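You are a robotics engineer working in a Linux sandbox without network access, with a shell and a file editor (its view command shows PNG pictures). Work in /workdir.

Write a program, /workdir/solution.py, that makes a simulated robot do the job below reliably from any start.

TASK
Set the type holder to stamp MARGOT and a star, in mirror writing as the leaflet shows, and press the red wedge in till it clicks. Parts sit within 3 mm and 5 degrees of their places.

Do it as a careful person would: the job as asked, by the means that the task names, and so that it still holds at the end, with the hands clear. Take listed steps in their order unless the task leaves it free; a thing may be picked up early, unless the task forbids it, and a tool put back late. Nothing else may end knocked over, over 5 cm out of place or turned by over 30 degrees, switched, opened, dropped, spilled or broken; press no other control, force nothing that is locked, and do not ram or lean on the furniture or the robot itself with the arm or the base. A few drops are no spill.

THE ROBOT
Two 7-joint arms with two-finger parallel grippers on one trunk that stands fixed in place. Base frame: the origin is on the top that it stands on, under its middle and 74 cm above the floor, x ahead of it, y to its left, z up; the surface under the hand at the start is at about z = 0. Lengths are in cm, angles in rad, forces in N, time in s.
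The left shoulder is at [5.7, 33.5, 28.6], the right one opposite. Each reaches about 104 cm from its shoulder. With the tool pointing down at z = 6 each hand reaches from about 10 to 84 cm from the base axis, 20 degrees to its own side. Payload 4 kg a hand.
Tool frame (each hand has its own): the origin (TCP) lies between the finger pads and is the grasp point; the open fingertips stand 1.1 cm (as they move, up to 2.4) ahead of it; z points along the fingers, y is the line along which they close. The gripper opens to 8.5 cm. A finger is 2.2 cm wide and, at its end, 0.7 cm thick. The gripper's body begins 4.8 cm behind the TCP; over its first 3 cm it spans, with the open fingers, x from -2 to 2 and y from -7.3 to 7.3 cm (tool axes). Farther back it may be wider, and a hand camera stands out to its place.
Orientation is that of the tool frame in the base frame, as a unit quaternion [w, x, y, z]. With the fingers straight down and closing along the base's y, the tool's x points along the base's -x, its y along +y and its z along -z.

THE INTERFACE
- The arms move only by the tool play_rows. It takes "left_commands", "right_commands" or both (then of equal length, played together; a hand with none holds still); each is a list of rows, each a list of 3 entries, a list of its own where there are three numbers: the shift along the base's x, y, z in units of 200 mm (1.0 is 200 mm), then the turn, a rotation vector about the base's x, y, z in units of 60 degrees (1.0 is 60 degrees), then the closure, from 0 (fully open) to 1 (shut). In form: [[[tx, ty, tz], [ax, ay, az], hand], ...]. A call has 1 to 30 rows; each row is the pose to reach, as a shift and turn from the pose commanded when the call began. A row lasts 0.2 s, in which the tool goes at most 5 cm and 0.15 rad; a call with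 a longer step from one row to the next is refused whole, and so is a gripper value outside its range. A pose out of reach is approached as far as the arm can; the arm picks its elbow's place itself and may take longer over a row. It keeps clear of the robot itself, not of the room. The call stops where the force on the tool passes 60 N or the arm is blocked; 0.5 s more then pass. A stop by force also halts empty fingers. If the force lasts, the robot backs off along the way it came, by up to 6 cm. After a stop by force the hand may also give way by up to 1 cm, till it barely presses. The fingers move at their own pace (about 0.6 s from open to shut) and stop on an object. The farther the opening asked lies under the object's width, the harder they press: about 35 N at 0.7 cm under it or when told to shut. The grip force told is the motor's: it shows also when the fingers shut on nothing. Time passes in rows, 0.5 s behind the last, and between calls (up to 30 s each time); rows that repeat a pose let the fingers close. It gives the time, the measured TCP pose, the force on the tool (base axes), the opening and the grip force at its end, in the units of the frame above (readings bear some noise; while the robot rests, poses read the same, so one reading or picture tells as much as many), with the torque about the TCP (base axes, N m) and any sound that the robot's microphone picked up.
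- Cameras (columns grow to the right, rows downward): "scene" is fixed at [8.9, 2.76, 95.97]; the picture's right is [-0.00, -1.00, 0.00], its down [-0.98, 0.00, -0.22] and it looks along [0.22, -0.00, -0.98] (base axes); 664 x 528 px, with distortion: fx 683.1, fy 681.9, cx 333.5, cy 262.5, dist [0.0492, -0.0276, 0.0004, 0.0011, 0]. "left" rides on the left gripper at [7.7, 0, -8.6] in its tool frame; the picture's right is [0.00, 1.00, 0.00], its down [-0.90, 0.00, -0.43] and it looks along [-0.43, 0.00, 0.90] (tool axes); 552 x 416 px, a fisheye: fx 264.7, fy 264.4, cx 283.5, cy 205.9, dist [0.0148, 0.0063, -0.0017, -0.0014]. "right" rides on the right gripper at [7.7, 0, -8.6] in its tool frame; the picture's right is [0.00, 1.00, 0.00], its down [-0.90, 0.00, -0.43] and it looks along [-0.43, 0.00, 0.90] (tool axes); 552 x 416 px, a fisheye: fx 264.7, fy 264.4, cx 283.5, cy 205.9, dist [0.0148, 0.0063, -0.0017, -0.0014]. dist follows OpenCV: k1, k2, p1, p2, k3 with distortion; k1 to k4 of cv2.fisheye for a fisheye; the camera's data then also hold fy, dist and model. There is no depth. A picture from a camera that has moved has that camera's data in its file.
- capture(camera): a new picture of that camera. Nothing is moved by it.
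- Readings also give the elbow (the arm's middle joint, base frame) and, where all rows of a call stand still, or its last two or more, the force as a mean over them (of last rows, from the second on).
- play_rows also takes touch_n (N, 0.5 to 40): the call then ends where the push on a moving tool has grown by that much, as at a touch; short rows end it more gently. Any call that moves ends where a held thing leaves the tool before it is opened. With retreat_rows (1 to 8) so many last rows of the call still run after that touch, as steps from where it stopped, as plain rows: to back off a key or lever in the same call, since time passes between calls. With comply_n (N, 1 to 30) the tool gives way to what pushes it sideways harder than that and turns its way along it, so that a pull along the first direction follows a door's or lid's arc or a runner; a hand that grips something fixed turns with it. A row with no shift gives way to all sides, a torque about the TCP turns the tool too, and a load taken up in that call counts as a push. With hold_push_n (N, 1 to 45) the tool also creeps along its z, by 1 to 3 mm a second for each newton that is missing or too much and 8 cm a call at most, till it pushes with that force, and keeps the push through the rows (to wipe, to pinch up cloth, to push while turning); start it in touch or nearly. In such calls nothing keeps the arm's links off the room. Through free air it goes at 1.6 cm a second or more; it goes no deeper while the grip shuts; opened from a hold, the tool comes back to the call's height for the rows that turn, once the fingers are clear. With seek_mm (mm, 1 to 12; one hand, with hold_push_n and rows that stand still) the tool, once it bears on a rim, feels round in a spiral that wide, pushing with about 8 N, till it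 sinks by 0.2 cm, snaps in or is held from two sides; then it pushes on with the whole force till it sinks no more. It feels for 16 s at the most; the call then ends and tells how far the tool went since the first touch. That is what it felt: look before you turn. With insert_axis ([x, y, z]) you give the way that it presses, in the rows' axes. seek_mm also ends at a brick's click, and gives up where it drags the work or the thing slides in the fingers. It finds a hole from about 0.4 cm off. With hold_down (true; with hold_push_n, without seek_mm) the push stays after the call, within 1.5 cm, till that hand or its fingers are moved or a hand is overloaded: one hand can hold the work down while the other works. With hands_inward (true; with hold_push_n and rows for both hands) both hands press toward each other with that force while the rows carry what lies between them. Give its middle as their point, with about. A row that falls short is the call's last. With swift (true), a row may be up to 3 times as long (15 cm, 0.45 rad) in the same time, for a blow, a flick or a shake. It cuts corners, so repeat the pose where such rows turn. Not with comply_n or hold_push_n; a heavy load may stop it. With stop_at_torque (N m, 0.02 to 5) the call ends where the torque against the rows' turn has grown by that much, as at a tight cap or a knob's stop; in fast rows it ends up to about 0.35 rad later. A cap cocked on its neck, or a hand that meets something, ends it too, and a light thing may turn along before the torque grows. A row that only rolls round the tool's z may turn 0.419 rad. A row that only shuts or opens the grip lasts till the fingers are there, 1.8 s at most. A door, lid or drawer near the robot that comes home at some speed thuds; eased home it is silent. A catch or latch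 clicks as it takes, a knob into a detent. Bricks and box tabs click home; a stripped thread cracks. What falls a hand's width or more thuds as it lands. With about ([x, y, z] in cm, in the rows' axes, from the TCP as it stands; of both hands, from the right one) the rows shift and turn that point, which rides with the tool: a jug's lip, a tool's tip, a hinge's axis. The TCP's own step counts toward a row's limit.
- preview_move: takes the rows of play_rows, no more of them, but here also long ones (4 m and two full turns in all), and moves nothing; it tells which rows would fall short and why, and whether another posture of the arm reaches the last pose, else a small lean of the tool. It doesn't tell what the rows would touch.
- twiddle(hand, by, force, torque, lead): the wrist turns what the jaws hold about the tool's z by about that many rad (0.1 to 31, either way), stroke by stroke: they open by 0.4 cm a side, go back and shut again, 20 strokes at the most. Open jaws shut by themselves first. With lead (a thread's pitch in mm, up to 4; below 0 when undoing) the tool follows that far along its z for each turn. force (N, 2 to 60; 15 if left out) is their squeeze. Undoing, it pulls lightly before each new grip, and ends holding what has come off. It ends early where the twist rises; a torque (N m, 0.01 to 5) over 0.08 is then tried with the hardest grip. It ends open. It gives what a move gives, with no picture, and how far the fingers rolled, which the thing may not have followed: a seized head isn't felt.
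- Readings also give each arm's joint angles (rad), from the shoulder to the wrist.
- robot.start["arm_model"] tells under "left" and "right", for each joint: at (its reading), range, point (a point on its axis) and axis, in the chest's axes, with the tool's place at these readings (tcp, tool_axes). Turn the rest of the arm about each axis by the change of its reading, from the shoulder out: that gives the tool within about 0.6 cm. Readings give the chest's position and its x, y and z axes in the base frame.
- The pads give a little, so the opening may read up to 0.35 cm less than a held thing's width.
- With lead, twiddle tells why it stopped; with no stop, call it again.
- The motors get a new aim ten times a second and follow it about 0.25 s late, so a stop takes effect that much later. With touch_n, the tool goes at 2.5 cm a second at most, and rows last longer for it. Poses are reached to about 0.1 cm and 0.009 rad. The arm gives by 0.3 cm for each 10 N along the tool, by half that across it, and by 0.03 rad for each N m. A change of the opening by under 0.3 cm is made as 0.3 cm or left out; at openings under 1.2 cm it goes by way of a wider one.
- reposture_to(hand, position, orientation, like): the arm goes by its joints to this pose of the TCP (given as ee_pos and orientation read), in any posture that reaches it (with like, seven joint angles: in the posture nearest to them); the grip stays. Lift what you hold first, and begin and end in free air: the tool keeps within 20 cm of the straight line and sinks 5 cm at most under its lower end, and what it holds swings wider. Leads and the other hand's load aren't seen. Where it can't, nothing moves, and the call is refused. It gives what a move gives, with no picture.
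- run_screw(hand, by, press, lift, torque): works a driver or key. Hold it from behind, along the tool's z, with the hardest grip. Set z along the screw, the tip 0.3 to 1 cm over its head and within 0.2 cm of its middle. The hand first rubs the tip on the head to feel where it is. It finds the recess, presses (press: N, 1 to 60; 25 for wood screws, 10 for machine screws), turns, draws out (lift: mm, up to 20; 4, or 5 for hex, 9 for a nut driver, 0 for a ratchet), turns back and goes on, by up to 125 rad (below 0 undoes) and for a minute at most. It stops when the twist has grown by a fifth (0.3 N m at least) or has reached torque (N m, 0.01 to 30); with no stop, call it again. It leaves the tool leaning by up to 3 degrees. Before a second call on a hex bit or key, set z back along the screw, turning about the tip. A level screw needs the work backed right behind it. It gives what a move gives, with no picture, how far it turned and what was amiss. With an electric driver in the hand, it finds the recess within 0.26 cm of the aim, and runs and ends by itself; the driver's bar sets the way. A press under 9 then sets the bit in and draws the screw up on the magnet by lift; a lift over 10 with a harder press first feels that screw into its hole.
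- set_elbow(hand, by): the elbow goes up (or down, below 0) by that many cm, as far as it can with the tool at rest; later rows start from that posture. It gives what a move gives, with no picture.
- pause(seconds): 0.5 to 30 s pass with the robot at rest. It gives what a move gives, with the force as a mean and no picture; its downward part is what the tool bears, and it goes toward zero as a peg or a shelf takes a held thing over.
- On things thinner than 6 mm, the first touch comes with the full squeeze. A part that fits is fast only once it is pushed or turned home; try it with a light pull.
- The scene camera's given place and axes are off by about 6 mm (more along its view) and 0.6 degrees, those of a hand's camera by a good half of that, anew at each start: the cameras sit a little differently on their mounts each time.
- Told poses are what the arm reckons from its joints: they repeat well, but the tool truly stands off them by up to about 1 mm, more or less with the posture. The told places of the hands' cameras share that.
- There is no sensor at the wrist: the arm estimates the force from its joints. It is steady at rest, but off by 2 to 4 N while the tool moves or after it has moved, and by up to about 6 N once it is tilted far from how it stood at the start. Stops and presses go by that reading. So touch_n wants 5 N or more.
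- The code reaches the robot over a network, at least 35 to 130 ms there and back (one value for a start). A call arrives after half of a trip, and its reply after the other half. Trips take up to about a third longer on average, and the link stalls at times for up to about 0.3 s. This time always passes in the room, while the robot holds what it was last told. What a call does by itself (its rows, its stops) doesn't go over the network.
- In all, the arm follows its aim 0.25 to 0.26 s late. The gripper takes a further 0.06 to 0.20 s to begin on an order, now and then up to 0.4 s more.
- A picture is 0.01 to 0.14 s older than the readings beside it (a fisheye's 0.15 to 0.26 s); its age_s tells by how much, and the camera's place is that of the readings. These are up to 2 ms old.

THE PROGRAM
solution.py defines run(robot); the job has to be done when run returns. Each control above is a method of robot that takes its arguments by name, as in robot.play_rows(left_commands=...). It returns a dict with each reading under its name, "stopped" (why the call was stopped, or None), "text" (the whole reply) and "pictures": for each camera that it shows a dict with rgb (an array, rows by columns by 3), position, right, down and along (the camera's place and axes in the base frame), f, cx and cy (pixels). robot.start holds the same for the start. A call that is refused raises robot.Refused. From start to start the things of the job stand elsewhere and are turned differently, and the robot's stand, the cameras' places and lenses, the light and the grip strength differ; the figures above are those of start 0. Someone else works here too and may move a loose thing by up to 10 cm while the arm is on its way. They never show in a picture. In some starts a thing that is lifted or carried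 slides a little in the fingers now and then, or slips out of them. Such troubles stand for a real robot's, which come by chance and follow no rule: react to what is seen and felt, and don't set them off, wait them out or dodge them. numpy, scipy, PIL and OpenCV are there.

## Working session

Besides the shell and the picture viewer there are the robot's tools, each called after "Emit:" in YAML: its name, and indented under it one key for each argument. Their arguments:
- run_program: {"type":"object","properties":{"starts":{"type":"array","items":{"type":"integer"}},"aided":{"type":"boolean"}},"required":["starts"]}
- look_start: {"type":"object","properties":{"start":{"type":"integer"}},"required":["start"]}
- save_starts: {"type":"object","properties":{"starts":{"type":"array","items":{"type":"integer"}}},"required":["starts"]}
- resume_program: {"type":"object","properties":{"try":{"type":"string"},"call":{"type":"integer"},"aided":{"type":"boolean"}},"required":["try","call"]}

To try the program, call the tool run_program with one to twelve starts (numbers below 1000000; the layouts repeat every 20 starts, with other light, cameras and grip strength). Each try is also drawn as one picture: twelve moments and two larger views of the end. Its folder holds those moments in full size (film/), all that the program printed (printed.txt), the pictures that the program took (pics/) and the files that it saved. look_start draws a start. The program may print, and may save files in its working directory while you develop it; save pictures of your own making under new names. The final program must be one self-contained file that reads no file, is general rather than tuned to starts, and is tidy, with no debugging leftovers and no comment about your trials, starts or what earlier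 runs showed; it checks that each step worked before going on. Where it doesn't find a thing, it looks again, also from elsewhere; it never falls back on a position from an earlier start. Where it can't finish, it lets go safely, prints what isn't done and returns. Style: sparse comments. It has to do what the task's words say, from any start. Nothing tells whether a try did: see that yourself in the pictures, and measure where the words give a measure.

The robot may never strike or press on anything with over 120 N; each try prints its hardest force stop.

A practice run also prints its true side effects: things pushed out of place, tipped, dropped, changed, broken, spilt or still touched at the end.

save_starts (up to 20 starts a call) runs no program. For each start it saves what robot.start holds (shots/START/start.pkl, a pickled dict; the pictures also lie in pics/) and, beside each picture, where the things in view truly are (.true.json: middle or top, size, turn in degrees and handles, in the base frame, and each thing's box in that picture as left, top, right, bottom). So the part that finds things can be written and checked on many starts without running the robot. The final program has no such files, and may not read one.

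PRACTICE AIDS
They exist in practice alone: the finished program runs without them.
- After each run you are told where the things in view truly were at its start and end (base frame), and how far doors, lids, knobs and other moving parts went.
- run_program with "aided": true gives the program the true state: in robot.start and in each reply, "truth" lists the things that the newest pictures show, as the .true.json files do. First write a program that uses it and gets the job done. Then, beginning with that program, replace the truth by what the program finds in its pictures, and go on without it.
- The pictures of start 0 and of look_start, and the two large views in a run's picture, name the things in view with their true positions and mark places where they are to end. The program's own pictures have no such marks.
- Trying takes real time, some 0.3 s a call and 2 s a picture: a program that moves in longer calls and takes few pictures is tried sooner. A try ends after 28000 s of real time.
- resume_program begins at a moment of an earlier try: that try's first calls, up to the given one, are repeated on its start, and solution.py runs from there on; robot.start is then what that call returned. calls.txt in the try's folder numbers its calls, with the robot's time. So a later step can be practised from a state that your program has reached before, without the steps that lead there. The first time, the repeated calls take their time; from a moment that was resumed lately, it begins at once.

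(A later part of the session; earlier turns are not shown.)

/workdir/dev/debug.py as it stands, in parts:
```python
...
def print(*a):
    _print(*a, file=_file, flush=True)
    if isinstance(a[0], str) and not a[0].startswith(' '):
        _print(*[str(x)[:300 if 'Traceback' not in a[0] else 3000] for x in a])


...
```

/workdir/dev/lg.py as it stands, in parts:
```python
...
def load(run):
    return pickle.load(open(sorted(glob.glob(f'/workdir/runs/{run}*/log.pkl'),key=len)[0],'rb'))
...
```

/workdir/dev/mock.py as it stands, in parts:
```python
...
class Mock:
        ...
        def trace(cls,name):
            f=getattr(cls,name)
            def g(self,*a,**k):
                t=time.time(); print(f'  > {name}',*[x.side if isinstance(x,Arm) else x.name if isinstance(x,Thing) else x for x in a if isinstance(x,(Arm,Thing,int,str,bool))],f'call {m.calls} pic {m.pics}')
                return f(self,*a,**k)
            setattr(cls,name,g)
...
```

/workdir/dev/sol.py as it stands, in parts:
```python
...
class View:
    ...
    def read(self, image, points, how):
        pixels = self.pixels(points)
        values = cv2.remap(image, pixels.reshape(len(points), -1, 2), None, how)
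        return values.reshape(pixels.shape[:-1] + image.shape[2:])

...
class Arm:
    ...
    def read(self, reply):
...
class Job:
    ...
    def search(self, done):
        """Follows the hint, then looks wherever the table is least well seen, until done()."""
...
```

```bash
cd /workdir/runs; grep -n "choose wedge" -m1 -A75 022_start190/trace.txt | cut -c1-210
```

```text
113:  389s [233-233] p47 choose wedge@[21.9   1.87  0.7 ]/122 lying r9.42 9 -> (right [22.77  0.49  2.85] [2.15 0.   1.63] .)  
114-  393s [234-235] p48 inspect right wedge@[21.9   1.82  0.7 ]/122 lying r9.42 -> True  truth wedge d[0.   0.02 0.  ] yaw 122.0 tilt 90 
115-wedge: there is no room for the grasp
116-  393s [235-235] p48 choose wedge@[21.9   1.82  0.7 ]/122 lying r9.42 9 -> (left [22.76  0.43  2.85] [2.15 0.   1.63] .)  
117-  398s [235-236] p48 park right -> None  
118-  403s [237-238] p49 inspect left wedge@[21.97  1.9   0.7 ]/122 lying r9.42 -> True  truth wedge d[0.07 0.1  0.  ] yaw 122.0 tilt 90 
119-  410s [238-242] p49 grab left wedge@[21.97  1.9   0.7 ]/129 lying r9.42 [22.83  0.52  2.85] -> None  
120-  420s [242-247] p49 put_down left . -> None  
121-  420s [247-247] p49 choose wedge@[21.9   1.82  1.1 ]/30 r9.42 9 -> (left [21.9   1.82  3.72] [0.   0.   2.62] None)  
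122-  423s [248-249] p50 inspect left wedge@[21.95  1.93  1.1 ]/30 r8.87 -> True  truth wedge d[0.05 0.03 0.  ] yaw 30.0 tilt 0 
123-  429s [249-254] p51 grab left wedge@[21.95  1.93  1.1 ]/-150 r8.87 [21.95  1.93  3.72] -> None  
124-  431s [256-256] p52 track_holder . 3.20 -> True  holder err [-0.07  0.03] 0.4 
125-  431s [256-256] p52 measure_held left . wedge [0.01 0.   2.62] -> ([-0.01  0.01  2.62] [0. 0. 0.])  
126-  437s [256-259] p52 lower_into left [ 29.23 -18.71   4.52] (0.06 0.04) -> 0.04  
127-  444s [259-265] p52 press left [ 29.23 -18.71   4.52] -> False  
128-  447s [268-268] p53 track_holder . 3.20 -> True  holder err [-0.06  0.05] 0.4 
129-  447s [268-268] p53 measure_held left . wedge [0.01 0.   2.62] -> ([-0.01  0.    2.62] [0. 0. 0.])  
130-  453s [268-271] p53 lower_into left [ 29.22 -18.72   4.52] (0.06 0.04) -> -0.09  
131-  460s [271-277] p53 press left [ 29.22 -18.72   4.52] -> False  
132-  462s [280-280] p54 track_holder . 3.20 -> True  holder err [-0.07  0.06] 0.3 
133-  462s [280-280] p54 measure_held left . wedge [0.01 0.   2.62] -> ([-0.01  0.    2.62] [0. 0. 0.])  
134-  470s [280-285] p54 lower_into left [ 29.14 -18.85   4.52] (0.06 0.04) -> 0.93  
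135-  478s [285-291] p54 press left [ 29.14 -18.85   4.52] -> False  
136-  480s [294-294] p55 track_holder . 3.20 -> True  holder err [-0.1   0.07] 0.3 
137-  480s [294-294] p55 measure_held left . wedge [0.01 0.   2.62] -> ([-0.01 -0.01  2.62] [0. 0. 0.])  
138-  486s [294-297] p55 lower_into left [ 29.29 -18.52   4.52] (0.06 0.04) -> 0.83  
139-  493s [297-303] p55 press left [ 29.29 -18.52   4.52] -> False  
140-  496s [306-306] p56 track_holder . 3.20 -> True  holder err [-0.03  0.06] 0.2 
141-  496s [306-306] p56 measure_held left . wedge [0.01 0.   2.62] -> ([-0.01 -0.01  2.62] [0. 0. 0.])  
142-  503s [306-311] p56 lower_into left [ 29.29 -18.78   4.52] (0.06 0.04) -> 1.13  
143-  506s [311-313] p56 press left [ 29.29 -18.78   4.52] -> False  
144-  508s [316-316] p57 track_holder . 3.20 -> True  holder err [-0.07  0.07] 0.2 
145-  508s [316-316] p57 measure_held left . wedge [0.01 0.   2.62] -> ([-0.01 -0.01  2.62] [0. 0. 0.])  
146-  515s [316-321] p57 lower_into left [ 29.08 -18.65   4.52] (0.06 0.04) -> 1.08  
147-  518s [321-323] p57 press left [ 29.08 -18.65   4.52] -> False  
148-wedge: the wedge does not go into the holder
149-  526s [324-329] p57 put_down left . -> None  
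150-  526s [329-329] p57 choose wedge@[21.95  1.93  1.1 ]/-150 r8.87 9 -> (left [21.95  1.93  3.72] [0.   0.   2.62] None)  
151-  533s [330-331] p58 inspect left wedge@[21.95  1.93  1.1 ]/-150 r8.87 -> False  truth wedge d[-1.45 -0.87  0.4 ] yaw -150.0 tilt 90 
152-  535s [332-333] p59 inspect left wedge@[23.45  2.79  0.7 ]/-150 lying r8.51 -> True  truth wedge d[ 0.05 -0.01  0.  ] yaw -150.0 tilt 90 
153-  535s [331-333] p59 study wedge@[23.45  2.79  0.7 ]/-150 lying r8.51 -> None  truth wedge d[ 0.05 -0.01  0.  ] yaw -150.0 tilt 90 
154-  535s [333-333] p59 choose wedge@[23.45  2.79  0.7 ]/-150 lying r8.51 9 -> (left [24.87  3.59  2.85] [-2.15  0.    1.63] .)  
155-  539s [334-335] p60 inspect left wedge@[23.41  2.81  0.7 ]/-150 lying r8.51 -> True  truth wedge d[0.01 0.01 0.  ] yaw -150.0 tilt 90 
156-  544s [335-339] p60 grab left wedge@[23.41  2.81  0.7 ]/-144 lying r8.51 [24.83  3.62  2.85] -> None  
157-  555s [339-344] p60 put_down left . -> None  
158-  555s [344-344] p60 choose wedge@[23.45  2.79  1.1 ]/-153 r8.51 9 -> (right [23.45  2.79  3.72] [0.   0.   2.62] None)  
159-      [346] reposture_to left stop=None heard=None at [26.95, 36.99, 44.01] F [1.8, 0.9, 0.6] open 3.41 
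160-  563s [344-347] p60 park left -> None  
161-  566s [348-349] p61 inspect right wedge@[23.49  2.87  1.1 ]/27 r8.65 -> True  truth wedge d[ 0.09 -0.03  0.  ] yaw -152.0 tilt 0 
162-DROP wedge tilted at [23.2  3.4 11.2]
163-  576s [349-357] p62 grab right wedge@[23.49  2.87  1.1 ]/-153 r8.65 [23.49  2.87  3.72] !! the part has slipped
164-wedge: the part has slipped
165-  580s [359-361] p63 look_from [23.22  3.41 11.15] 27 -> right  
166-  580s [361-361] p63 search . -> None  K L wedge missing set() 
167-  583s [362-363] p64 inspect right wedge@[17.43 10.71  0.7 ]/-144 lying r7.75 -> True  truth wedge d[0.03 0.01 0.  ] yaw 21.0 tilt 90 
168-  583s [361-363] p64 study wedge@[17.43 10.71  0.7 ]/-144 lying r7.75 -> None  truth wedge d[0.03 0.01 0.  ] yaw 21.0 tilt 90 
169-  583s [363-363] p64 choose wedge@[17.43 10.71  0.7 ]/-144 lying r7.75 9 -> (right [18.74 11.68  2.85] [-2.15  0.    1.63] .)  
170-  586s [364-365] p65 inspect right wedge@[17.59 10.88  0.7 ]/-144 lying r7.75 -> True  truth wedge d[0.19 0.18 0.  ] yaw 21.0 tilt 90 
171-  586s [365-365] p65 choose wedge@[17.59 10.88  0.7 ]/-144 lying r7.75 9 -> (right [17.59 10.88  2.62] [1.92 0.   0.  ] .)  
172-  590s [366-367] p66 inspect right wedge@[17.59 10.88  0.7 ]/-144 lying r7.75 -> False  truth wedge d[0.19 0.18 0.  ] yaw 21.0 tilt 90 
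173-  592s [367-369] p67 look_from [17.59 10.88  0.7 ] 27 -> right  
174-  592s [369-369] p67 search . -> None  K L wedge missing set() 
175-  594s [370-371] p68 inspect right wedge@[17.36 10.73  0.7 ]/-144 lying r7.39 -> True  truth wedge d[-0.04  0.03  0.  ] yaw 21.0 tilt 90 
176-  594s [369-371] p68 study wedge@[17.36 10.73  0.7 ]/-144 lying r7.39 -> None  truth wedge d[-0.04  0.03  0.  ] yaw 21.0 tilt 90 
177-  594s [371-371] p68 choose wedge@[17.36 10.73  0.7 ]/-144 lying r7.39 9 -> (right [18.68 11.7   2.85] [-2.15  0.    1.63] .)  
178-  599s [372-373] p69 inspect right wedge@[17.58 10.89  0.7 ]/-144 lying r7.39 -> True  truth wedge d[0.18 0.19 0.  ] yaw 21.0 tilt 90 
179-  599s [373-373] p69 choose wedge@[17.58 10.89  0.7 ]/-144 lying r7.39 9 -> (left [17.58 10.89  2.62] [1.92 0.   0.  ] .)  
180-  603s [373-374] p69 park right -> None  
181-      [375] reposture_to left stop=None heard=None at [17.63, 10.91, 14.96] F [1.2, 0.8, 0.5] open 3.41 
182-  610s [376-377] p70 inspect left wedge@[17.58 10.89  0.7 ]/-144 lying r7.39 -> False  truth wedge d[0.18 0.19 0.  ] yaw 21.0 tilt 90 
183-      [379] reposture_to left stop=None heard=None at [13.06, 17.14, 18.39] F [3.0, 0.6, -0.9] open 3.41 
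184-  615s [377-381] p71 look_from [17.58 10.89  0.7 ] 27 -> left  
185-  615s [381-381] p71 search . -> None  K L wedge missing set() 
186-      [382] reposture_to left stop=None heard=None at [11.41, 6.16, 14.98] F [0.7, 0.1, 1.2] open 3.41 
187-  623s [383-384] p72 inspect left wedge@[17.49 10.72  0.7 ]/-144 lying r7.78 -> True  truth wedge d[0.09 0.02 0.  ] yaw 21.0 tilt 90 
188-  623s [381-384] p72 study wedge@[17.49 10.72  0.7 ]/-144 lying r7.78 -> None  truth wedge d[0.09 0.02 0.  ] yaw 21.0 tilt 90 
```

```bash
cd /workdir/runs; python3 - <<'EOF'
import glob,re
for f in sorted(glob.glob('0[12]*/trace.txt')):
    if int(f[:3])<13: continue
    out=[]; drop=False
    for l in open(f):
        m=re.search(r' grab (\w+) (\w+)@',l)
        if l.startswith('DROP'): out.append('D')
        if 'left the tool' in l and l.startswith('      ['): out.append('!'+re.search(r'row (\d+)',l).group(1)+'z'+re.search(r'at \[.*, .*, ([\d.]+)\] F',l).group(1)[:4])
        if m: out.append(m.group(2)[:2])
    if any(o.startswith('!') for o in out): print(f[:12],' '.join(out)[:260])
EOF
sed -n 110,135p 022_start189/trace.txt | cut -c1-200
```

```text
015_start132 sp st T O G !4z8.25 G !17z8.7 !3z8.11 G G R A A M sp we we
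  378s [226-227] p49 inspect right R@[21.8  19.67  0.8 ]/87 lying r7.66 -> True  truth R d[ 0.   -0.03  0.  ] yaw -114.0 tilt 90 
  388s [227-231] p51 find_face R [21.8  19.67  0.8 ] -> [21.82 19.78  0.8 ]  
  388s [225-231] p51 study R@[21.82 19.78  0.8 ]/-119 lying r7.66 -> None  truth R d[0.02 0.08 0.  ] yaw -114.0 tilt 90 
  388s [231-231] p51 choose R@[21.82 19.78  0.8 ]/-119 lying r7.66 5 -> (right [21.82 19.78  2.62] [1.82 0.   0.  ] .)  
  392s [232-233] p52 inspect right R@[21.78 19.77  0.8 ]/-121 lying r7.66 -> True  truth R d[-0.02  0.07  0.  ] yaw -114.0 tilt 90 
  397s [233-237] p52 grab right R@[21.78 19.77  0.8 ]/-121 lying r7.66 [21.78 19.77  2.62] -> None  
  406s [237-242] p52 put_down right . -> None  
  407s [243-244] p53 inspect right R@[19.93 21.08  0.8 ]/-4 lying r6.32 -> True  truth R d[-0.07  0.08  0.  ] yaw 169.0 tilt 90 
  417s [244-250] p56 find_face R [19.93 21.08  0.8 ] -> [19.93 21.08  0.8 ]  
  417s [242-250] p56 study R@[19.93 21.08  0.8 ]/-4 lying r6.32 -> None  truth R d[-0.07  0.08  0.  ] yaw 169.0 tilt 90 
  417s [250-250] p56 choose R@[19.93 21.08  0.8 ]/-4 lying r6.32 5 -> (right [19.93 21.08  2.62] [1.82 0.   0.  ] .)  
  422s [251-252] p57 inspect right R@[19.95 21.03  0.8 ]/-2 lying r6.32 -> True  truth R d[-0.05  0.03  0.  ] yaw 169.0 tilt 90 
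  427s [252-256] p57 grab right R@[19.95 21.03  0.8 ]/-2 lying r6.32 [19.95 21.03  2.62] -> None  
  442s [256-262] p57 put_down right . -> None  
  446s [263-264] p58 inspect right R@[19.87 21.12  0.8 ]/40 lying r6.64 -> True  truth R d[-0.03 -0.08  0.  ] yaw -147.0 tilt 90 
  455s [264-270] p61 find_face R [19.87 21.12  0.8 ] -> [19.87 21.12  0.8 ]  
  455s [262-270] p61 study R@[19.87 21.12  0.8 ]/40 lying r6.64 -> None  truth R d[-0.03 -0.08  0.  ] yaw -147.0 tilt 90 
  455s [270-270] p61 choose R@[19.87 21.12  0.8 ]/40 lying r6.64 5 -> (right [18.62 20.06  2.85] [2.05 0.   1.63] .)  
  464s [272-273] p62 inspect right R@[19.87 21.12  0.8 ]/40 lying r6.64 -> False  truth K d[-6.13 -0.38 -0.5 ] yaw -90.0 tilt 0 
  467s [273-275] p63 look_from [19.87 21.12  0.8 ] 27 -> right  
  467s [275-275] p63 search . -> None  M L wedge K A spacer R missing set() 
  470s [276-277] p64 inspect right R@[20.06 30.1   0.8 ]/41 lying r6.23 -> True  truth R d[-0.04 -0.    0.  ] yaw 134.0 tilt 90 
  488s [281-283] p66 park right -> None  
  491s [277-285] p67 find_face R [20.06 30.1   0.8 ] -> [19.95 29.94  0.8 ]  
  491s [275-285] p67 study R@[19.95 29.94  0.8 ]/-166 lying r6.23 -> None  truth R d[-0.15 -0.16  0.  ] yaw 134.0 tilt 90 
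  491s [285-285] p67 choose R@[19.95 29.94  0.8 ]/-166 lying r6.23 5 -> (left [21.16 31.04  2.85] [ 2.05 -0.    1.63] .)  Traceback (most recent call last):
  File "<stdin>", line 8, in <module>
AttributeError: 'NoneType' object has no attribute 'group'
```

```bash
cd /workdir/runs; python3 - <<'EOF'
import glob,re
for f in sorted(glob.glob('0[12]*/trace.txt')):
    if int(f[:3])<13: continue
    out=[]
    for l in open(f):
        m=re.search(r' grab (\w+) (\w+)@',l)
        if l.startswith('DROP'): out.append('D')
        if 'left the tool' in l and l.startswith('      ['):
            r=re.search(r'row (\d+)',l); z=re.search(r'at \[[^,]*, [^,]*, ([\d.]+)\] F',l)
            out.append('!'+(r.group(1) if r else '-')+'z'+z.group(1)[:4])
        if m: out.append(m.group(2)[:2])
    if any(o.startswith('!') for o in out): print(f[:12],' '.join(out)[:260])
EOF
sed -n 136,175p 022_start189/trace.txt | cut -c1-200
```

```text
015_start132 sp st T O G !4z8.25 G !17z8.7 !3z8.11 G G R A A M sp we we
015_start133 sp st T O G R A M sp we !-z14.4 we
015_start136 sp st !3z8.14 T
020_start140 sp st T !6z8.4 T T O G R A M sp we we we we
020_start155 sp st T O G R A M sp we !14z7.0 we we
020_start157 sp st T T O G R !4z8.53 R A M sp sp we we
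021_start165 sp st T O G !3z8.09 R R R A A D A M sp sp we we we D
021_start167 sp D sp st T O G R A D A M sp we we we !8z8.42 we we
022_start173 D sp sp st T !3z8.06 O O !3z8.16 G G R A !3z8.12 M M sp we we D we we we we
022_start189 sp st T O G D R R !5z12.9 R !5z13.0 R R !5z13.0 R R !8z6.98 R R R !6z22.0
      [287] reposture_to left stop=None heard=None at [38.86, 6.68, 18.37] F [-0.4, -0.3, -0.5] open 3.37 
  499s [285-289] p68 look_from [31.16  7.25  0.  ] 27 -> left  
  506s [289-291] p69 look_from [31.16  7.25  0.  ] 24 . . -> left  
  506s [285-291] p69 calibrate left -> None  mount [-0.12  0.04  0.49] [ 0.02 -0.07 -0.34] 
  506s [291-291] p69 choose R@[19.95 29.94  0.8 ]/-166 lying r6.23 5 -> (left [21.16 31.04  2.85] [ 2.05 -0.    1.63] .)  
  510s [292-293] p70 inspect left R@[20.09 30.17  0.8 ]/-167 lying r6.23 -> True  truth R d[-0.01  0.07  0.  ] yaw 134.0 tilt 90 
  516s [293-297] p70 grab left R@[20.09 30.17  0.8 ]/-170 lying r6.23 [21.3  31.26  2.85] -> None  
      [298] play_rows left stop=stopped in row 6 (left hand): the held thing left the tool; the commanded pose is now the measured one heard=thud at [22.76, 32.67, 22.01] F [-0.6, -0.4, -0.7] open 1.4
  518s [297-298] p70 put_down left . !! the part has slipped
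R: the part has slipped
  522s [300-302] p71 look_from [22.76 32.67 22.01] 27 -> left  
  525s [302-304] p72 look_from [24.71 23.88 22.01] 32 -> left  
  525s [304-304] p72 pick_off_holder R [22.76 32.67 22.01] -> None  
  528s [304-305] p72 park left -> None  
      [306] reposture_to right stop=None heard=None at [18.63, -28.45, 25.34] F [0.1, 0.2, 0.9] open 3.4 
  532s [304-308] p73 look_from [ 11 -28] 34 -> right  
  532s [308-308] p73 look_from [ 11 -46] 34 -> None  
  541s [308-311] p74 look_from [42 26] 34 -> right  
  544s [311-313] p75 look_from [11 26] 34 -> right  
  548s [313-315] p76 look_from [ 11 -10] 34 -> right  
  550s [315-317] p77 look_from [11 10] 34 -> right  
      [318] reposture_to right stop=None heard=None at [41.46, -35.72, 25.4] F [1.7, 0.3, 1.5] open 3.4 
  560s [317-320] p78 look_from [ 42 -28] 34 -> right  
  563s [320-322] p79 look_from [ 26 -28] 34 -> right  
  568s [322-324] p80 look_from [26 26] 34 -> right  
  574s [324-326] p81 look_from [ 26 -46] 34 -> right  
  579s [326-328] p82 look_from [42 10] 34 -> right  
  582s [328-330] p83 look_from [ 42 -10] 34 -> right  
  585s [330-332] p84 look_from [ 26 -28] 25 -> right  
  589s [332-334] p85 look_from [42 26] 25 -> right  
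  594s [334-336] p86 look_from [ 11 -10] 25 -> right  
  597s [336-338] p87 look_from [ 42 -28] 25 -> right  
  601s [338-340] p88 look_from [11 10] 25 -> right  
  603s [340-342] p89 look_from [26 10] 25 -> right  
  603s [342-342] p89 look_from [ 11 -28] 25 -> None  
  603s [342-342] p89 look_from [11 26] 25 -> None  
  603s [342-342] p89 look_from [ 11 -46] 25 -> None  
  606s [342-344] p90 look_from [42 10] 25 -> right  
  611s [344-346] p91 look_from [ 26 -46] 25 -> right  
  616s [346-348] p92 look_from [26 26] 25 -> right  
```

```bash
cd /workdir/dev; cat > t42.py <<'EOF'
import lg,sys,numpy as np
L=lg.load(sys.argv[1]); a,b=int(sys.argv[2]),int(sys.argv[3])
for n in range(a,b+1):
    nm,k,r=L[n]
    if nm=='capture': print(n,'capture'); continue
    s=k.get('hand') or ('left' if k.get('left_commands') else 'right')
    print(n,nm[:4],len(k.get(s+'_commands',[])),k.get('touch_n'),r[s+'_ee_pos'],r[s+'_ft_force'],r[s+'_moment'],r[s+'_opening'],r[s+'_finger_force'],r.get('heard'),(r['stopped'] or '')[:30])
EOF
python3 t42.py 022_start190 254 279; python3 lg.py 022_start190 z 50 51 52 53 54 57; grep -n "wedge" ../runs/022_start190/trace.txt | tail -22 | cut -c1-180;  tail -14 ../runs/022_start190/trace.txt | cut -c1-250
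```

```text
254 play 3 None [21.97, 1.92, 8.05] [1.8, 1.2, -2.6] [-0.17, 0.27, 0.02] 2.81 19.1 None 
255 play 7 None [30.46, -15.56, 8.8] [1.5, 0.7, 0.2] [-0.06, 0.28, 0.1] 2.81 19.0 None 
256 capture
257 play 3 None [29.24, -18.68, 8.86] [0.9, -0.5, -1.2] [0.06, 0.32, 0.16] 2.81 19.1 None 
258 play 7 None [29.28, -18.67, 6.23] [0.8, -0.5, 1.1] [0.08, 0.31, 0.08] 2.81 19.2 None 
259 play 13 7 [29.28, -18.72, 4.56] [1.1, 0.1, 0.7] [0.13, 0.33, 0.02] 2.81 19.3 None stopped in row 13 (left hand):
260 play 4 None [29.28, -18.75, 4.48] [0.0, 5.1, 14.7] [0.27, 0.48, 0.04] 2.81 19.7 None 
261 play 2 None [29.28, -18.76, 4.39] [-0.5, 5.6, 18.6] [0.2, 0.4, 0.03] 2.81 20.0 None 
262 play 2 None [29.28, -18.76, 4.39] [-1.4, 8.2, 25.6] [0.27, 0.42, 0.04] 2.81 19.7 None 
263 play 2 None [29.28, -18.76, 4.39] [-2.0, 10.2, 30.8] [0.32, 0.46, 0.03] 2.81 19.7 None 
264 play 2 None [29.28, -18.76, 4.39] [-2.6, 12.1, 36.1] [0.37, 0.49, 0.04] 2.81 19.8 None 
265 play 7 None [29.29, -18.76, 4.42] [1.2, 0.3, 5.3] [0.06, 0.39, 0.04] 2.81 20.5 None 
266 play 3 None [29.27, -18.67, 8.13] [0.6, 2.3, -0.1] [-0.32, 0.16, 0.12] 2.81 19.8 None 
267 play 3 None [30.5, -15.42, 8.9] [1.6, -0.1, 0.6] [-0.1, 0.27, 0.01] 2.81 19.4 None 
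268 capture
269 play 3 None [29.18, -18.66, 8.86] [2.7, 0.3, 0.8] [-0.21, 0.41, 0.07] 2.81 19.9 None 
270 play 7 None [29.23, -18.7, 6.24] [1.5, -0.9, 2.0] [0.07, 0.4, 0.12] 2.81 19.7 None 
271 play 13 7 [29.19, -18.73, 4.43] [0.6, 0.7, 0.5] [0.06, 0.22, 0.19] 2.81 19.7 None stopped in row 13 (left hand):
272 play 4 None [29.22, -18.74, 4.39] [-1.4, 6.5, 16.0] [0.17, 0.31, 0.2] 2.81 19.9 None 
273 play 1 None [29.22, -18.74, 4.39] [-1.8, 7.6, 19.5] [0.2, 0.33, 0.19] 2.81 19.8 None 
274 play 2 None [29.22, -18.74, 4.39] [-2.5, 9.7, 24.8] [0.24, 0.37, 0.18] 2.81 19.8 None 
275 play 2 None [29.23, -18.75, 4.39] [-3.1, 11.8, 29.9] [0.28, 0.42, 0.18] 2.81 20.2 None 
276 play 2 None [29.23, -18.75, 4.39] [-3.8, 13.7, 35.2] [0.32, 0.44, 0.16] 2.81 19.4 None 
277 play 7 None [29.24, -18.76, 4.41] [0.2, 1.5, 4.0] [0.12, 0.23, 0.17] 2.81 19.5 None 
278 play 3 None [29.26, -18.62, 8.12] [1.7, -0.4, -0.9] [0.0, 0.41, 0.04] 2.81 19.9 None 
279 play 3 None [30.61, -15.45, 8.86] [0.9, 0.2, 0.8] [-0.06, 0.24, 0.0] 2.81 19.8 None 
323:  1124s [707-707] p117 measure_held right . wedge [ 0.11 -0.    2.62] -> ([-0.11 -0.    2.62] [0. 0. 0.])  
327:  1140s [720-720] p118 measure_held right . wedge [ 0.11 -0.    2.62] -> ([-0.11  0.06  2.62] [0. 0. 0.])  
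330:wedge: the wedge does not go into the holder
332:  1171s [739-739] p118 choose wedge@[19.2  10.92  1.1 ]/-9 r8.06 9 -> (right [19.2  10.92  3.22] [0.   0.   2.12] .)  
333:  1178s [740-741] p119 inspect right wedge@[19.21 10.82  1.1 ]/-9 r8.41 -> True  truth wedge d[0.01 0.02 0.  ] yaw -9.0 tilt 0 
334:  1184s [741-746] p120 grab right wedge@[19.21 10.82  1.1 ]/-9 r8.41 [19.21 10.82  3.22] -> None  
336:  1191s [751-751] p120 choose wedge@[19.2  10.92  1.1 ]/37 r8.41 9 -> (right [19.2  10.92  3.72] [0.   0.   2.62] None)  
337:  1193s [752-753] p121 inspect right wedge@[19.   10.84  1.1 ]/38 r8.06 -> True  truth wedge d[-0.1   0.04  0.  ] yaw 37.0 tilt 0 
338:  1199s [753-758] p122 grab right wedge@[19.   10.84  1.1 ]/-142 r8.06 [19.   10.84  3.72] -> None  
340:  1202s [760-760] p123 measure_held right . wedge [0.18 0.   2.62] -> ([-0.18  0.03  2.62] [0. 0. 0.])  
344:  1220s [775-775] p124 measure_held right . wedge [0.18 0.   2.62] -> ([-0.18  0.04  2.62] [0. 0. 0.])  
348:  1237s [788-788] p125 measure_held right . wedge [0.18 0.   2.62] -> ([-0.18  0.07  2.62] [0. 0. 0.])  
352:  1251s [799-799] p126 measure_held right . wedge [0.18 0.   2.62] -> ([-0.18  0.06  2.62] [0. 0. 0.])  
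356:  1270s [814-814] p127 measure_held right . wedge [0.18 0.   2.62] -> ([-0.18  0.05  2.62] [0. 0. 0.])  
360:  1286s [827-827] p128 measure_held right . wedge [0.18 0.   2.62] -> ([-0.18  0.05  2.62] [0. 0. 0.])  
363:wedge: the wedge does not go into the holder
365:  1309s [843-843] p128 choose wedge@[19.   10.84  1.1 ]/-142 r8.06 9 -> (right [19.   10.84  3.72] [0.   0.   2.62] None)  
366:  1316s [844-845] p129 inspect right wedge@[18.83 10.81  1.1 ]/38 r8.05 -> True  truth wedge d[0.03 0.01 0.  ] yaw 38.0 tilt 0 
367:  1321s [845-850] p130 grab right wedge@[18.83 10.81  1.1 ]/-142 r8.05 [18.83 10.81  3.72] -> None  
369:  1323s [852-852] p131 measure_held right . wedge [-0.01  0.    2.62] -> ([-0.01  0.02  2.62] [0. 0. 0.])  
373:  1335s [859-860] p132 in_place 9 -> True  holder err [-0.03  0.04] 0.0 spacer(15.18, 0.02, 1.9)-180/0 wedge(16.48, 0.03, 1.9)-180/0 
374:The row is set and the wedge has clicked.
  1309s [838-843] p128 put_down right . -> None  
  1309s [843-843] p128 choose wedge@[19.   10.84  1.1 ]/-142 r8.06 9 -> (right [19.   10.84  3.72] [0.   0.   2.62] None)  
  1316s [844-845] p129 inspect right wedge@[18.83 10.81  1.1 ]/38 r8.05 -> True  truth wedge d[0.03 0.01 0.  ] yaw 38.0 tilt 0 
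  1321s [845-850] p130 grab right wedge@[18.83 10.81  1.1 ]/-142 r8.05 [18.83 10.81  3.72] -> None  
  1323s [852-852] p131 track_holder . 3.20 -> True  holder err [-0.06  0.03] -0.0 
  1323s [852-852] p131 measure_held right . wedge [-0.01  0.    2.62] -> ([-0.01  0.02  2.62] [0. 0. 0.])  
  1330s [852-855] p131 lower_into right [ 29.   -18.64   4.52] (0.06 0.04) -> 0.13  
      [856] play_rows right stop=None heard=snap at [29.01, -18.7, 4.35] F [-0.1, -1.7, 19.2] open 2.81 
  1332s [855-857] p131 press right [ 29.   -18.64   4.52] -> True  
  1335s [859-860] p132 in_place 9 -> True  holder err [-0.03  0.04] 0.0 spacer(15.18, 0.02, 1.9)-180/0 wedge(16.48, 0.03, 1.9)-180/0 
The row is set and the wedge has clicked.
      [862] reposture_to right stop=None heard=None at [26.95, -37.05, 44.02] F [2.4, 0.4, -0.7] open 3.41 
  1343s [860-863] p132 park right -> None  
clock 1343 calls 863 pics 132 real 2848
```

View /workdir/dev/a.png

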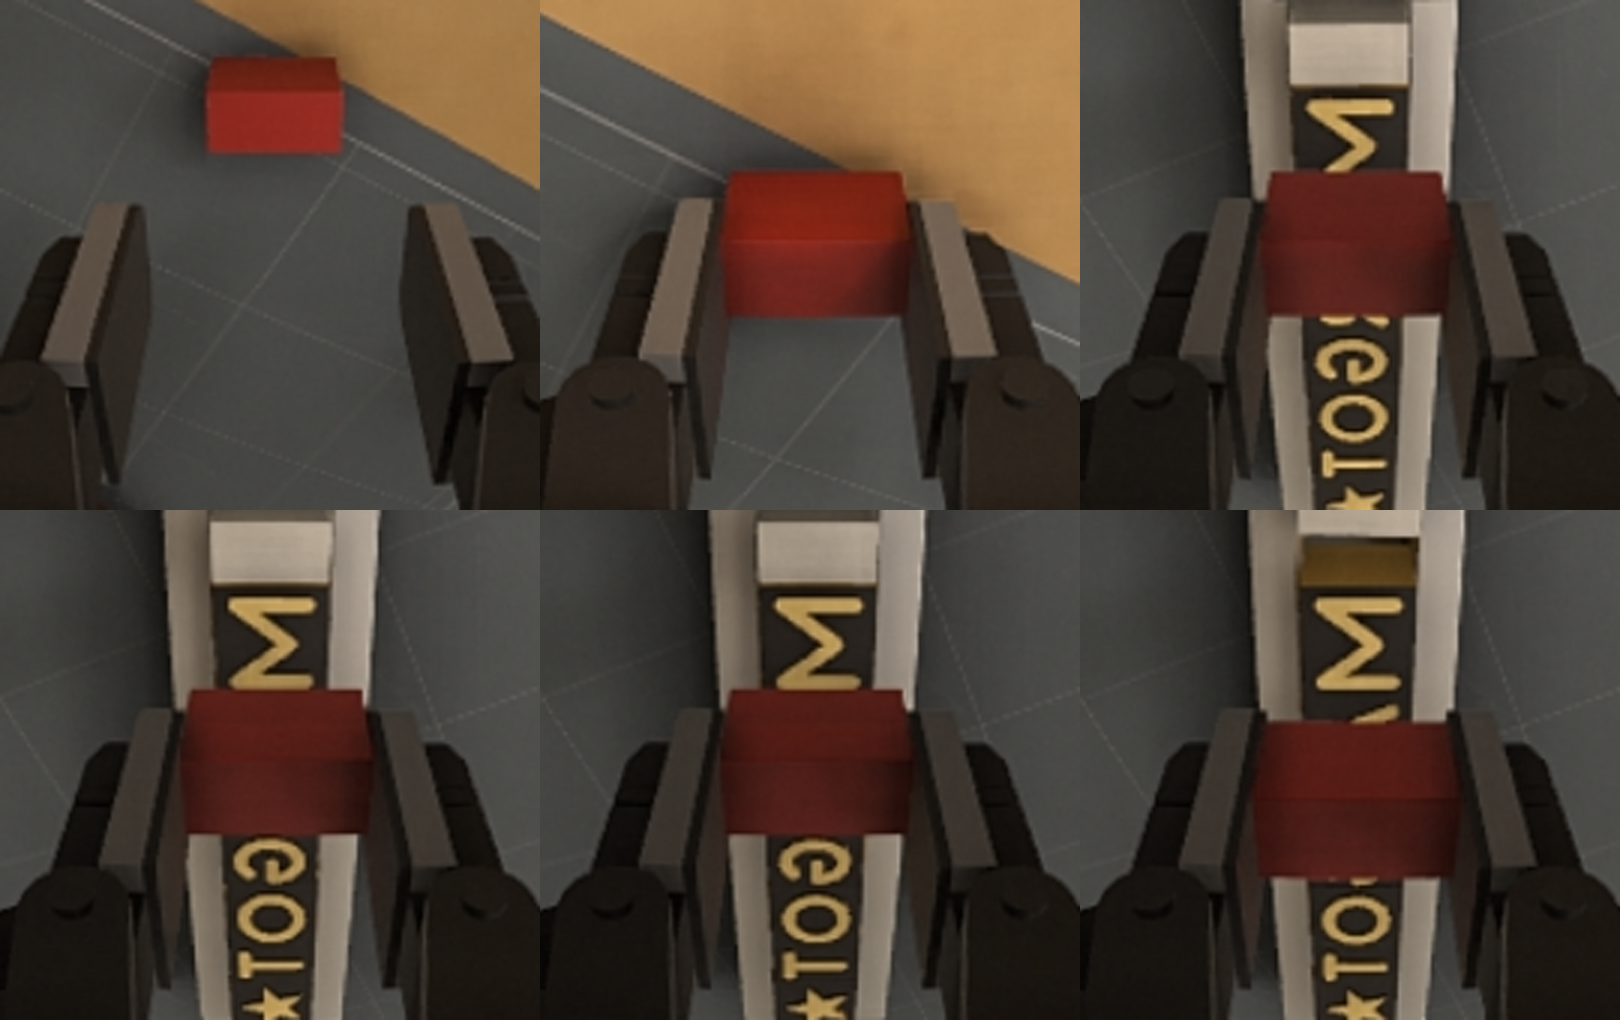

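```bash
cd /workdir/runs; grep -n "in_place 7" -A70 022_start185/trace.txt | grep -v reposture | cut -c1-200 | head -90
```

```text
136:  468s [253-254] p56 in_place 7 -> True  holder err [-0.08  0.08] -0.1 A(11.15, -0.0, 2.1)0/0 M(13.35, -0.0, 2.1)0/0 
137-  468s [254-254] p56 choose spacer@[44.12 -8.53  0.6 ]/19 lying r7.80 8 -> (left [42.57 -9.06  2.85] [2.25 0.   1.63] .)  
138-  473s [255-256] p57 inspect left spacer@[44.1  -8.42  0.6 ]/20 lying r7.80 -> True  truth spacer d[0.1  0.08 0.  ] yaw -79.0 tilt 90 
139-  479s [256-260] p57 grab left spacer@[44.1  -8.42  0.6 ]/20 lying r7.80 [42.57 -8.99  2.85] -> None  
142-  496s [260-268] p57 put_down left . -> None  
143-  496s [268-268] p57 choose spacer@[ 47.94 -26.     0.6 ]/93 lying r7.18 8 !! the spacer is out of reach
144-spacer: the spacer is out of reach
145-  496s [268-268] p57 choose spacer@[ 38.  -24.    1.1]/111 r7.80 8 -> (left [ 38.23 -24.61   3.72] [0.65 0.   2.62] None)  
148-  511s [272-273] p58 inspect left spacer@[ 38.  -24.    1.1]/111 r7.80 -> False  truth spacer d[0. 0. 0.] yaw 111.0 tilt 90 
149-  511s [273-273] p58 choose spacer@[46.63 46.32  1.1 ]/4 r5.81 8 -> (left [47.28 46.36  3.72] [0.65 0.   2.62] None)  
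150-  516s [274-275] p59 inspect left spacer@[46.63 46.32  1.1 ]/4 r5.81 -> False  truth black leather ring d[8.63 1.62 0.6 ] yaw -90.0 tilt 0 
151-  519s [275-277] p60 look_from [46.63 46.32  1.1 ] 27 -> left  
152-  519s [277-277] p60 search . -> None  wedge K L spacer missing set() 
153-  519s [277-277] p60 choose spacer@[46.13 10.97  1.1 ]/0 r7.41 8 !! the spacer is out of reach
154-spacer: the spacer is out of reach
155-  527s [277-279] p61 look_from [46.13 10.97  1.1 ] 27 -> left  
156-  531s [279-281] p62 look_from [38.69  5.91  1.1 ] 32 -> left  
157-  536s [281-282] p62 park left -> None  
158-  538s [281-284] p63 look_from [ 11 -28] 34 -> right  
159-  544s [284-286] p64 look_from [11 26] 34 -> right  
160-  554s [286-289] p65 look_from [ 11 -46] 34 -> right  
162-  570s [289-292] p66 look_from [ 11 -10] 34 -> right  
163-  572s [292-294] p67 look_from [11 10] 34 -> right  
164-  576s [294-296] p68 look_from [26 26] 34 -> right  
165-  586s [296-299] p69 look_from [ 42 -46] 34 -> right  
166-  589s [299-301] p70 look_from [ 26 -28] 34 -> right  
167-  592s [301-303] p71 look_from [ 26 -46] 34 -> right  
168-  601s [303-306] p72 look_from [42 26] 34 -> right  
169-  604s [306-308] p73 look_from [42 10] 34 -> right  
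170-  606s [308-310] p74 look_from [42 26] 25 -> right  
171-  606s [310-310] p74 look_from [11 26] 25 -> None  
172-  610s [310-312] p75 look_from [11 10] 25 -> right  
173-  610s [312-312] p75 look_from [ 11 -28] 25 -> None  
176-  622s [312-316] p76 look_from [ 11 -46] 25 -> right  
177-  634s [316-319] p77 look_from [26 26] 25 -> right  
178-  644s [319-322] p78 look_from [ 42 -46] 25 -> right  
181-  651s [322-326] p79 look_from [ 42 -10] 25 -> right  
184-  663s [326-330] p80 look_from [ 11 -10] 25 -> right  
185-  666s [330-332] p81 look_from [42 10] 25 -> right  
187-  672s [332-335] p82 look_from [ 26 -28] 25 -> right  
188-  675s [335-337] p83 look_from [ 26 -10] 25 -> right  
189-  678s [337-339] p84 look_from [26 10] 25 -> right  
190-  682s [339-341] p85 look_from [ 42 -28] 25 -> right  
192-  688s [341-344] p86 look_from [ 26 -46] 25 -> right  
193-  688s [281-344] p86 search . -> None  wedge K L missing {'spacer'} cpu 23.9
194-spacer: the spacer is not to be found
197-  697s [344-348] p87 look_from [11 26] 34 -> right  
200-  710s [348-352] p88 look_from [ 11 -28] 34 -> right  
201-  720s [352-355] p89 look_from [42 26] 34 -> right  
203-  726s [355-358] p90 look_from [ 42 -28] 34 -> right  
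204-  729s [358-360] p91 look_from [ 11 -10] 34 -> right  
205-  729s [344-360] p91 search . -> None  wedge K L spacer missing set() cpu 5.8
206-  729s [360-360] p91 choose spacer@[ 38.09 -23.9    1.1 ]/111 r8.05 8 -> (right [ 37.85 -23.29   3.72] [0.65 0.   2.62] None)  
```

```bash
cd /workdir/dev; cat > t43.py <<'EOF'
import glob,re,pickle,numpy as np
for f in sorted(glob.glob('/workdir/runs/0[12]*/trace.txt')):
    if int(f.split('/')[-2][:3])<14: continue
    T=open(f).read().split('\n'); L=None; out=[]
    for i,l in enumerate(T):
        m=re.search(r'\[(\d+)-(\d+)\] p\d+ press (\w+) .* -> (\w+)',l)
        if m:
            L=L or pickle.load(open(f.replace('trace.txt','log.pkl'),'rb'))
            a,b,s=int(m[1]),int(m[2]),m[3]; r0=L[a][2]
            seq=' '.join(f"{L[n][2][s+'_ee_pos'][2]:.2f}/{L[n][2][s+'_ft_force'][2]:.0f}{'*' if L[n][2].get('heard') else ''}" for n in range(a,b))
            out.append(f"{s[0]} g{r0[s+'_finger_force']:.0f} {seq}")
    if out: print(f.split('/')[-2],' | '.join(out[:2]),len(out))
EOF
python3 t43.py
```

```text
015_start121 l g38 5.57/1 5.54/23 | l g38 4.65/2 4.51/22* 2
015_start122 l g20 4.61/1 4.47/15* 1
015_start123 l g39 4.66/1 4.54/21* 1
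015_start124 l g21 4.66/1 4.51/18* 1
015_start127 r g19 4.56/3 4.37/23* 1
015_start129 r g41 5.41/-0 5.39/16 | r g42 4.53/-1 4.48/16 4.42/18* 2
015_start131 r g25 4.82/-1 4.70/16* 1
015_start132 l g33 5.56/0 4.74/1 4.51/24* 1
015_start133 r g25 4.60/2 4.57/18 4.45/20* 1
015_start139 l g32 5.52/2 4.66/3 4.43/20* 1
020_start125 l g21 4.64/3 4.61/17 4.51/19* 1
020_start129 r g41 4.74/-0 4.61/15* 1
020_start136 l g31 4.81/1 4.67/16* 1
020_start140 r g25 4.66/1 4.52/19* 1
020_start144 l g23 5.45/1 4.57/1 4.40/23* 1
020_start146 r g40 4.64/2 4.52/23* 1
020_start148 l g31 4.63/2 4.51/20* 1
020_start150 r g31 5.55/-1 4.69/1 4.50/28* 1
020_start154 r g27 4.75/1 4.52/23* 1
020_start155 l g30 4.66/1 4.52/18* 1
020_start157 l g31 4.66/1 4.63/15 4.52/17* 1
020_start158 l g42 4.75/1 4.61/22* 1
021_start160 l g32 4.62/1 4.46/16* 1
021_start161 l g22 4.80/1 4.55/17* 1
021_start162 l g31 4.68/1 4.54/16* 1
021_start165 l g23 5.62/3 5.61/17 1
021_start167 r g34 4.60/2 4.47/23* 1
021_start168 l g27 4.65/3 4.52/20* 1
021_start172 l g21 4.64/1 4.51/20* 1
022_start173 r g21 4.66/2 4.61/16 4.52/19* 1
022_start174 r g41 4.63/0 4.49/25* 1
022_start183 l g24 4.65/0 4.52/20* 1
022_start184 l g24 4.65/0 4.47/17* 1
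022_start185 r g19 4.97/0 4.77/20 4.39/21 4.38/42 | r g19 4.42/2 4.38/29 4.38/35 4.38/45 3
022_start190 l g19 4.56/1 4.48/15 4.39/19 4.39/26 4.39/31 4.39/36 | l g20 4.43/0 4.39/16 4.39/20 4.39/25 4.39/30 4.39/35 26
022_start191 r g43 4.59/2 4.43/20* 1
```

```bash
cd /workdir/runs; sed -n 1,30p 022_start185/trace.txt | grep -v reposture | cut -c1-200; sed -n 206,250p 022_start185/trace.txt | grep -v reposture | cut -c1-200; cd ../dev; python3 lg.py 022_start185 57 58 60 62
```

```text
  8s [0-4] p0 get_bearings -> None  R M spacer wedge star L G T O missing {'spacer', 'A'} 
  10s [4-5] p0 park right -> None  
  12s [4-7] p1 look_from [11 10] 34 -> left  
  24s [7-9] p1 park left -> None  
  26s [7-11] p2 look_from [ 11 -28] 34 -> right  
  26s [4-11] p2 search . -> None  R M spacer wedge star L G T O K spacer A missing set() cpu 3.2
  26s [11-11] p2 choose spacer@[38.71 -6.9   1.1 ]/35 r10.01 0 -> (right [38.17 -7.27  3.72] [0.65 0.   2.62] None)  
  33s [11-14] p3 look_from [27.32  1.53  0.  ] 27 -> right  
  42s [14-17] p4 look_from [27.32  1.53  0.  ] 24 . . -> right  
  42s [11-17] p4 calibrate right -> None  mount [ 0.32  0.32 -0.52] [-0.09  0.08  0.19] 
  42s [17-17] p4 choose spacer@[38.79 -6.93  1.1 ]/35 r9.91 0 -> (right [38.26 -7.31  3.72] [0.65 0.   2.62] None)  
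  46s [18-19] p5 inspect right spacer@[38.86 -6.74  1.1 ]/35 r9.80 -> True  truth spacer d[0.06 0.06 0.  ] yaw -145.0 tilt 0 
DROP spacer tilted at [40.4 -8.6 11.8]
  58s [19-26] p5 grab right spacer@[38.86 -6.74  1.1 ]/-145 r9.80 [38.32 -7.12  3.72] !! the part has slipped
spacer: the part has slipped
  62s [28-30] p6 look_from [40.38 -8.65 11.8 ] 27 -> right  
  62s [30-30] p6 search . -> None  R M wedge star L G T O K spacer A spacer missing set() 
  62s [30-30] p6 choose spacer@[44.07 -8.49  0.6 ]/19 lying r9.84 0 -> (right [42.52 -9.01  2.85] [2.25 0.   1.63] .)  
  70s [31-32] p7 inspect right spacer@[44.07 -8.49  0.6 ]/19 lying r9.84 -> False  truth spacer d[0.07 0.01 0.  ] yaw -79.0 tilt 90 
  77s [32-35] p8 look_from [44.07 -8.49  0.6 ] 27 -> right  
  79s [35-37] p9 look_from [36.36 -3.84  0.6 ] 32 -> right  
  79s [37-37] p9 pick_off_holder spacer [40.38 -8.65 11.8 ] -> None  
  86s [37-39] p10 look_from [42 26] 34 -> right  
  91s [39-41] p11 look_from [ 42 -46] 34 -> right  
  97s [41-43] p12 look_from [ 11 -28] 34 -> right  
  102s [43-46] p13 look_from [ 11 -46] 34 -> right  
  729s [360-360] p91 choose spacer@[ 38.09 -23.9    1.1 ]/111 r8.05 8 -> (right [ 37.85 -23.29   3.72] [0.65 0.   2.62] None)  
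  735s [361-362] p92 inspect right spacer@[ 38.04 -23.92   1.1 ]/111 r9.83 -> True  truth spacer d[0.04 0.08 0.  ] yaw 111.0 tilt 90 
  741s [362-366] p92 grab right spacer@[ 38.04 -23.92   1.1 ]/111 r9.83 [ 37.81 -23.31   3.72] -> None  
  747s [368-368] p93 track_holder . 3.20 -> True  holder err [-0.01  0.06] -0.1 
  747s [368-368] p93 measure_held right . spacer [ 0.65 -0.    2.62] -> ([-0.65 -0.02  2.62] [0. 0. 0.])  
  756s [368-373] p93 lower_into right [ 30.01 -17.19   4.52] (0.30 0.03) -> -0.04  
  760s [376-377] p94 in_place 8 -> True  holder err [-0.02  0.11] -0.3 M(13.25, -0.0, 2.1)0/0 spacer(14.95, -0.0, 1.9)0/90 
  761s [378-379] p95 inspect right wedge@[ 35.49 -17.75   0.7 ]/8 lying r9.06 -> True  truth wedge d[-0.01  0.05  0.  ] yaw 8.0 tilt 90 
  761s [377-379] p95 study wedge@[ 35.49 -17.75   0.7 ]/8 lying r9.06 -> None  truth wedge d[-0.01  0.05  0.  ] yaw 8.0 tilt 90 
  761s [379-379] p95 choose wedge@[ 35.49 -17.75   0.7 ]/8 lying r9.06 9 -> (right [ 35.49 -17.75   2.62] [1.92 0.   0.  ] .)  
  766s [380-381] p96 inspect right wedge@[ 35.45 -17.79   0.7 ]/8 lying r9.06 -> True  truth wedge d[-0.05  0.01  0.  ] yaw 8.0 tilt 90 
  771s [381-385] p96 grab right wedge@[ 35.45 -17.79   0.7 ]/8 lying r9.06 [ 35.45 -17.79   2.62] -> None  
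  778s [385-390] p96 put_down right . -> None  
  780s [391-392] p97 inspect right wedge@[ 31.97 -24.01   0.7 ]/-38 lying r7.36 -> True  truth wedge d[ 0.07 -0.01  0.  ] yaw -38.0 tilt 90 
  780s [390-392] p97 study wedge@[ 31.97 -24.01   0.7 ]/-38 lying r7.36 -> None  truth wedge d[ 0.07 -0.01  0.  ] yaw -38.0 tilt 90 
  780s [392-392] p97 choose wedge@[ 31.97 -24.01   0.7 ]/-38 lying r7.36 9 -> (left [ 30.69 -23.     2.85] [-2.15 -0.    1.63] .)  
  785s [392-393] p97 park right -> None  
  792s [394-395] p98 inspect left wedge@[ 32.18 -24.04   0.7 ]/-38 lying r7.36 -> True  truth wedge d[ 0.28 -0.04  0.  ] yaw -38.0 tilt 90 
  798s [395-399] p98 grab left wedge@[ 32.18 -24.04   0.7 ]/-12 lying r7.36 [ 30.89 -23.03   2.85] -> None  
  813s [399-407] p98 put_down left . -> None  
  813s [407-407] p98 choose wedge@[ 20.  -12.    1.1]/-126 r7.36 9 -> (left [ 20.   -12.     3.72] [0.   0.   2.62] None)  
  816s [408-409] p99 inspect left wedge@[ 19.99 -11.9    1.1 ]/54 r8.96 -> True  truth wedge d[0.09 0.1  0.  ] yaw 54.0 tilt 0 
DROP wedge tilted at [ 18.4 -10.8   9.1]
  827s [409-417] p100 grab left wedge@[ 19.99 -11.9    1.1 ]/-126 r8.96 [ 19.99 -11.9    3.72] !! the part has slipped
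wedge: the part has slipped
  831s [419-421] p101 look_from [ 18.36 -10.8    9.1 ] 27 -> left  
  831s [421-421] p101 search . -> None  K L wedge missing set() 
  833s [422-423] p102 inspect left wedge@[ 19.16 -11.15   1.4 ]/47 lying r9.98 -> True  truth wedge d[0.06 0.15 0.  ] yaw 47.0 tilt 90 
  833s [421-423] p102 study wedge@[ 19.16 -11.15   1.4 ]/47 lying r9.98 -> None  truth wedge d[0.06 0.15 0.  ] yaw 47.0 tilt 90 
  833s [423-423] p102 choose wedge@[ 19.16 -11.15   1.4 ]/47 lying r9.98 9 -> (left [ 20.35 -12.28   3.5 ] [0.   2.1  1.63] .)  
  839s [424-425] p103 inspect left wedge@[ 19.11 -11.16   1.4 ]/46 lying r9.98 -> True  truth wedge d[0.01 0.14 0.  ] yaw 47.0 tilt 90 
  844s [425-429] p103 grab left wedge@[ 19.11 -11.16   1.4 ]/46 lying r9.98 [ 20.28 -12.29   3.5 ] -> None  
  858s [429-435] p103 put_down left . -> None  cpu 4.0
  858s [435-435] p103 choose wedge@[ 19.16 -11.15   1.1 ]/-45 r9.98 9 -> (left [ 19.16 -11.15   3.72] [0.   0.   2.62] None)  
  863s [436-437] p104 inspect left wedge@[ 19.21 -10.97   1.1 ]/134 r9.15 -> True  truth wedge d[0.11 0.03 0.  ] yaw -45.0 tilt 0 
  869s [437-442] p105 grab left wedge@[ 19.21 -10.97   1.1 ]/-46 r9.15 [ 19.21 -10.97   3.72] -> None  
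  872s [444-444] p106 track_holder . 3.20 -> True  holder err [0.   0.15] -0.4 
  872s [444-444] p106 measure_held left . wedge [-0.06 -0.    2.62] -> ([-0.06  0.13  2.62] [0. 0. 0.])  
  879s [444-449] p106 lower_into left [ 30.02 -17.19   4.52] (0.06 0.04) -> 2.17  
  881s [452-452] p107 track_holder . 3.20 -> True  holder err [0.01 0.16] -0.4 
  881s [452-452] p107 measure_held left . wedge [-0.06 -0.    2.62] -> ([-0.06  0.12  2.62] [0. 0. 0.])  
  886s [452-455] p107 lower_into left [ 30.02 -17.19   4.52] (0.06 0.04) -> 2.17  
  888s [458-458] p108 track_holder . 3.20 -> True  holder err [-0.01  0.18] -0.4 
```

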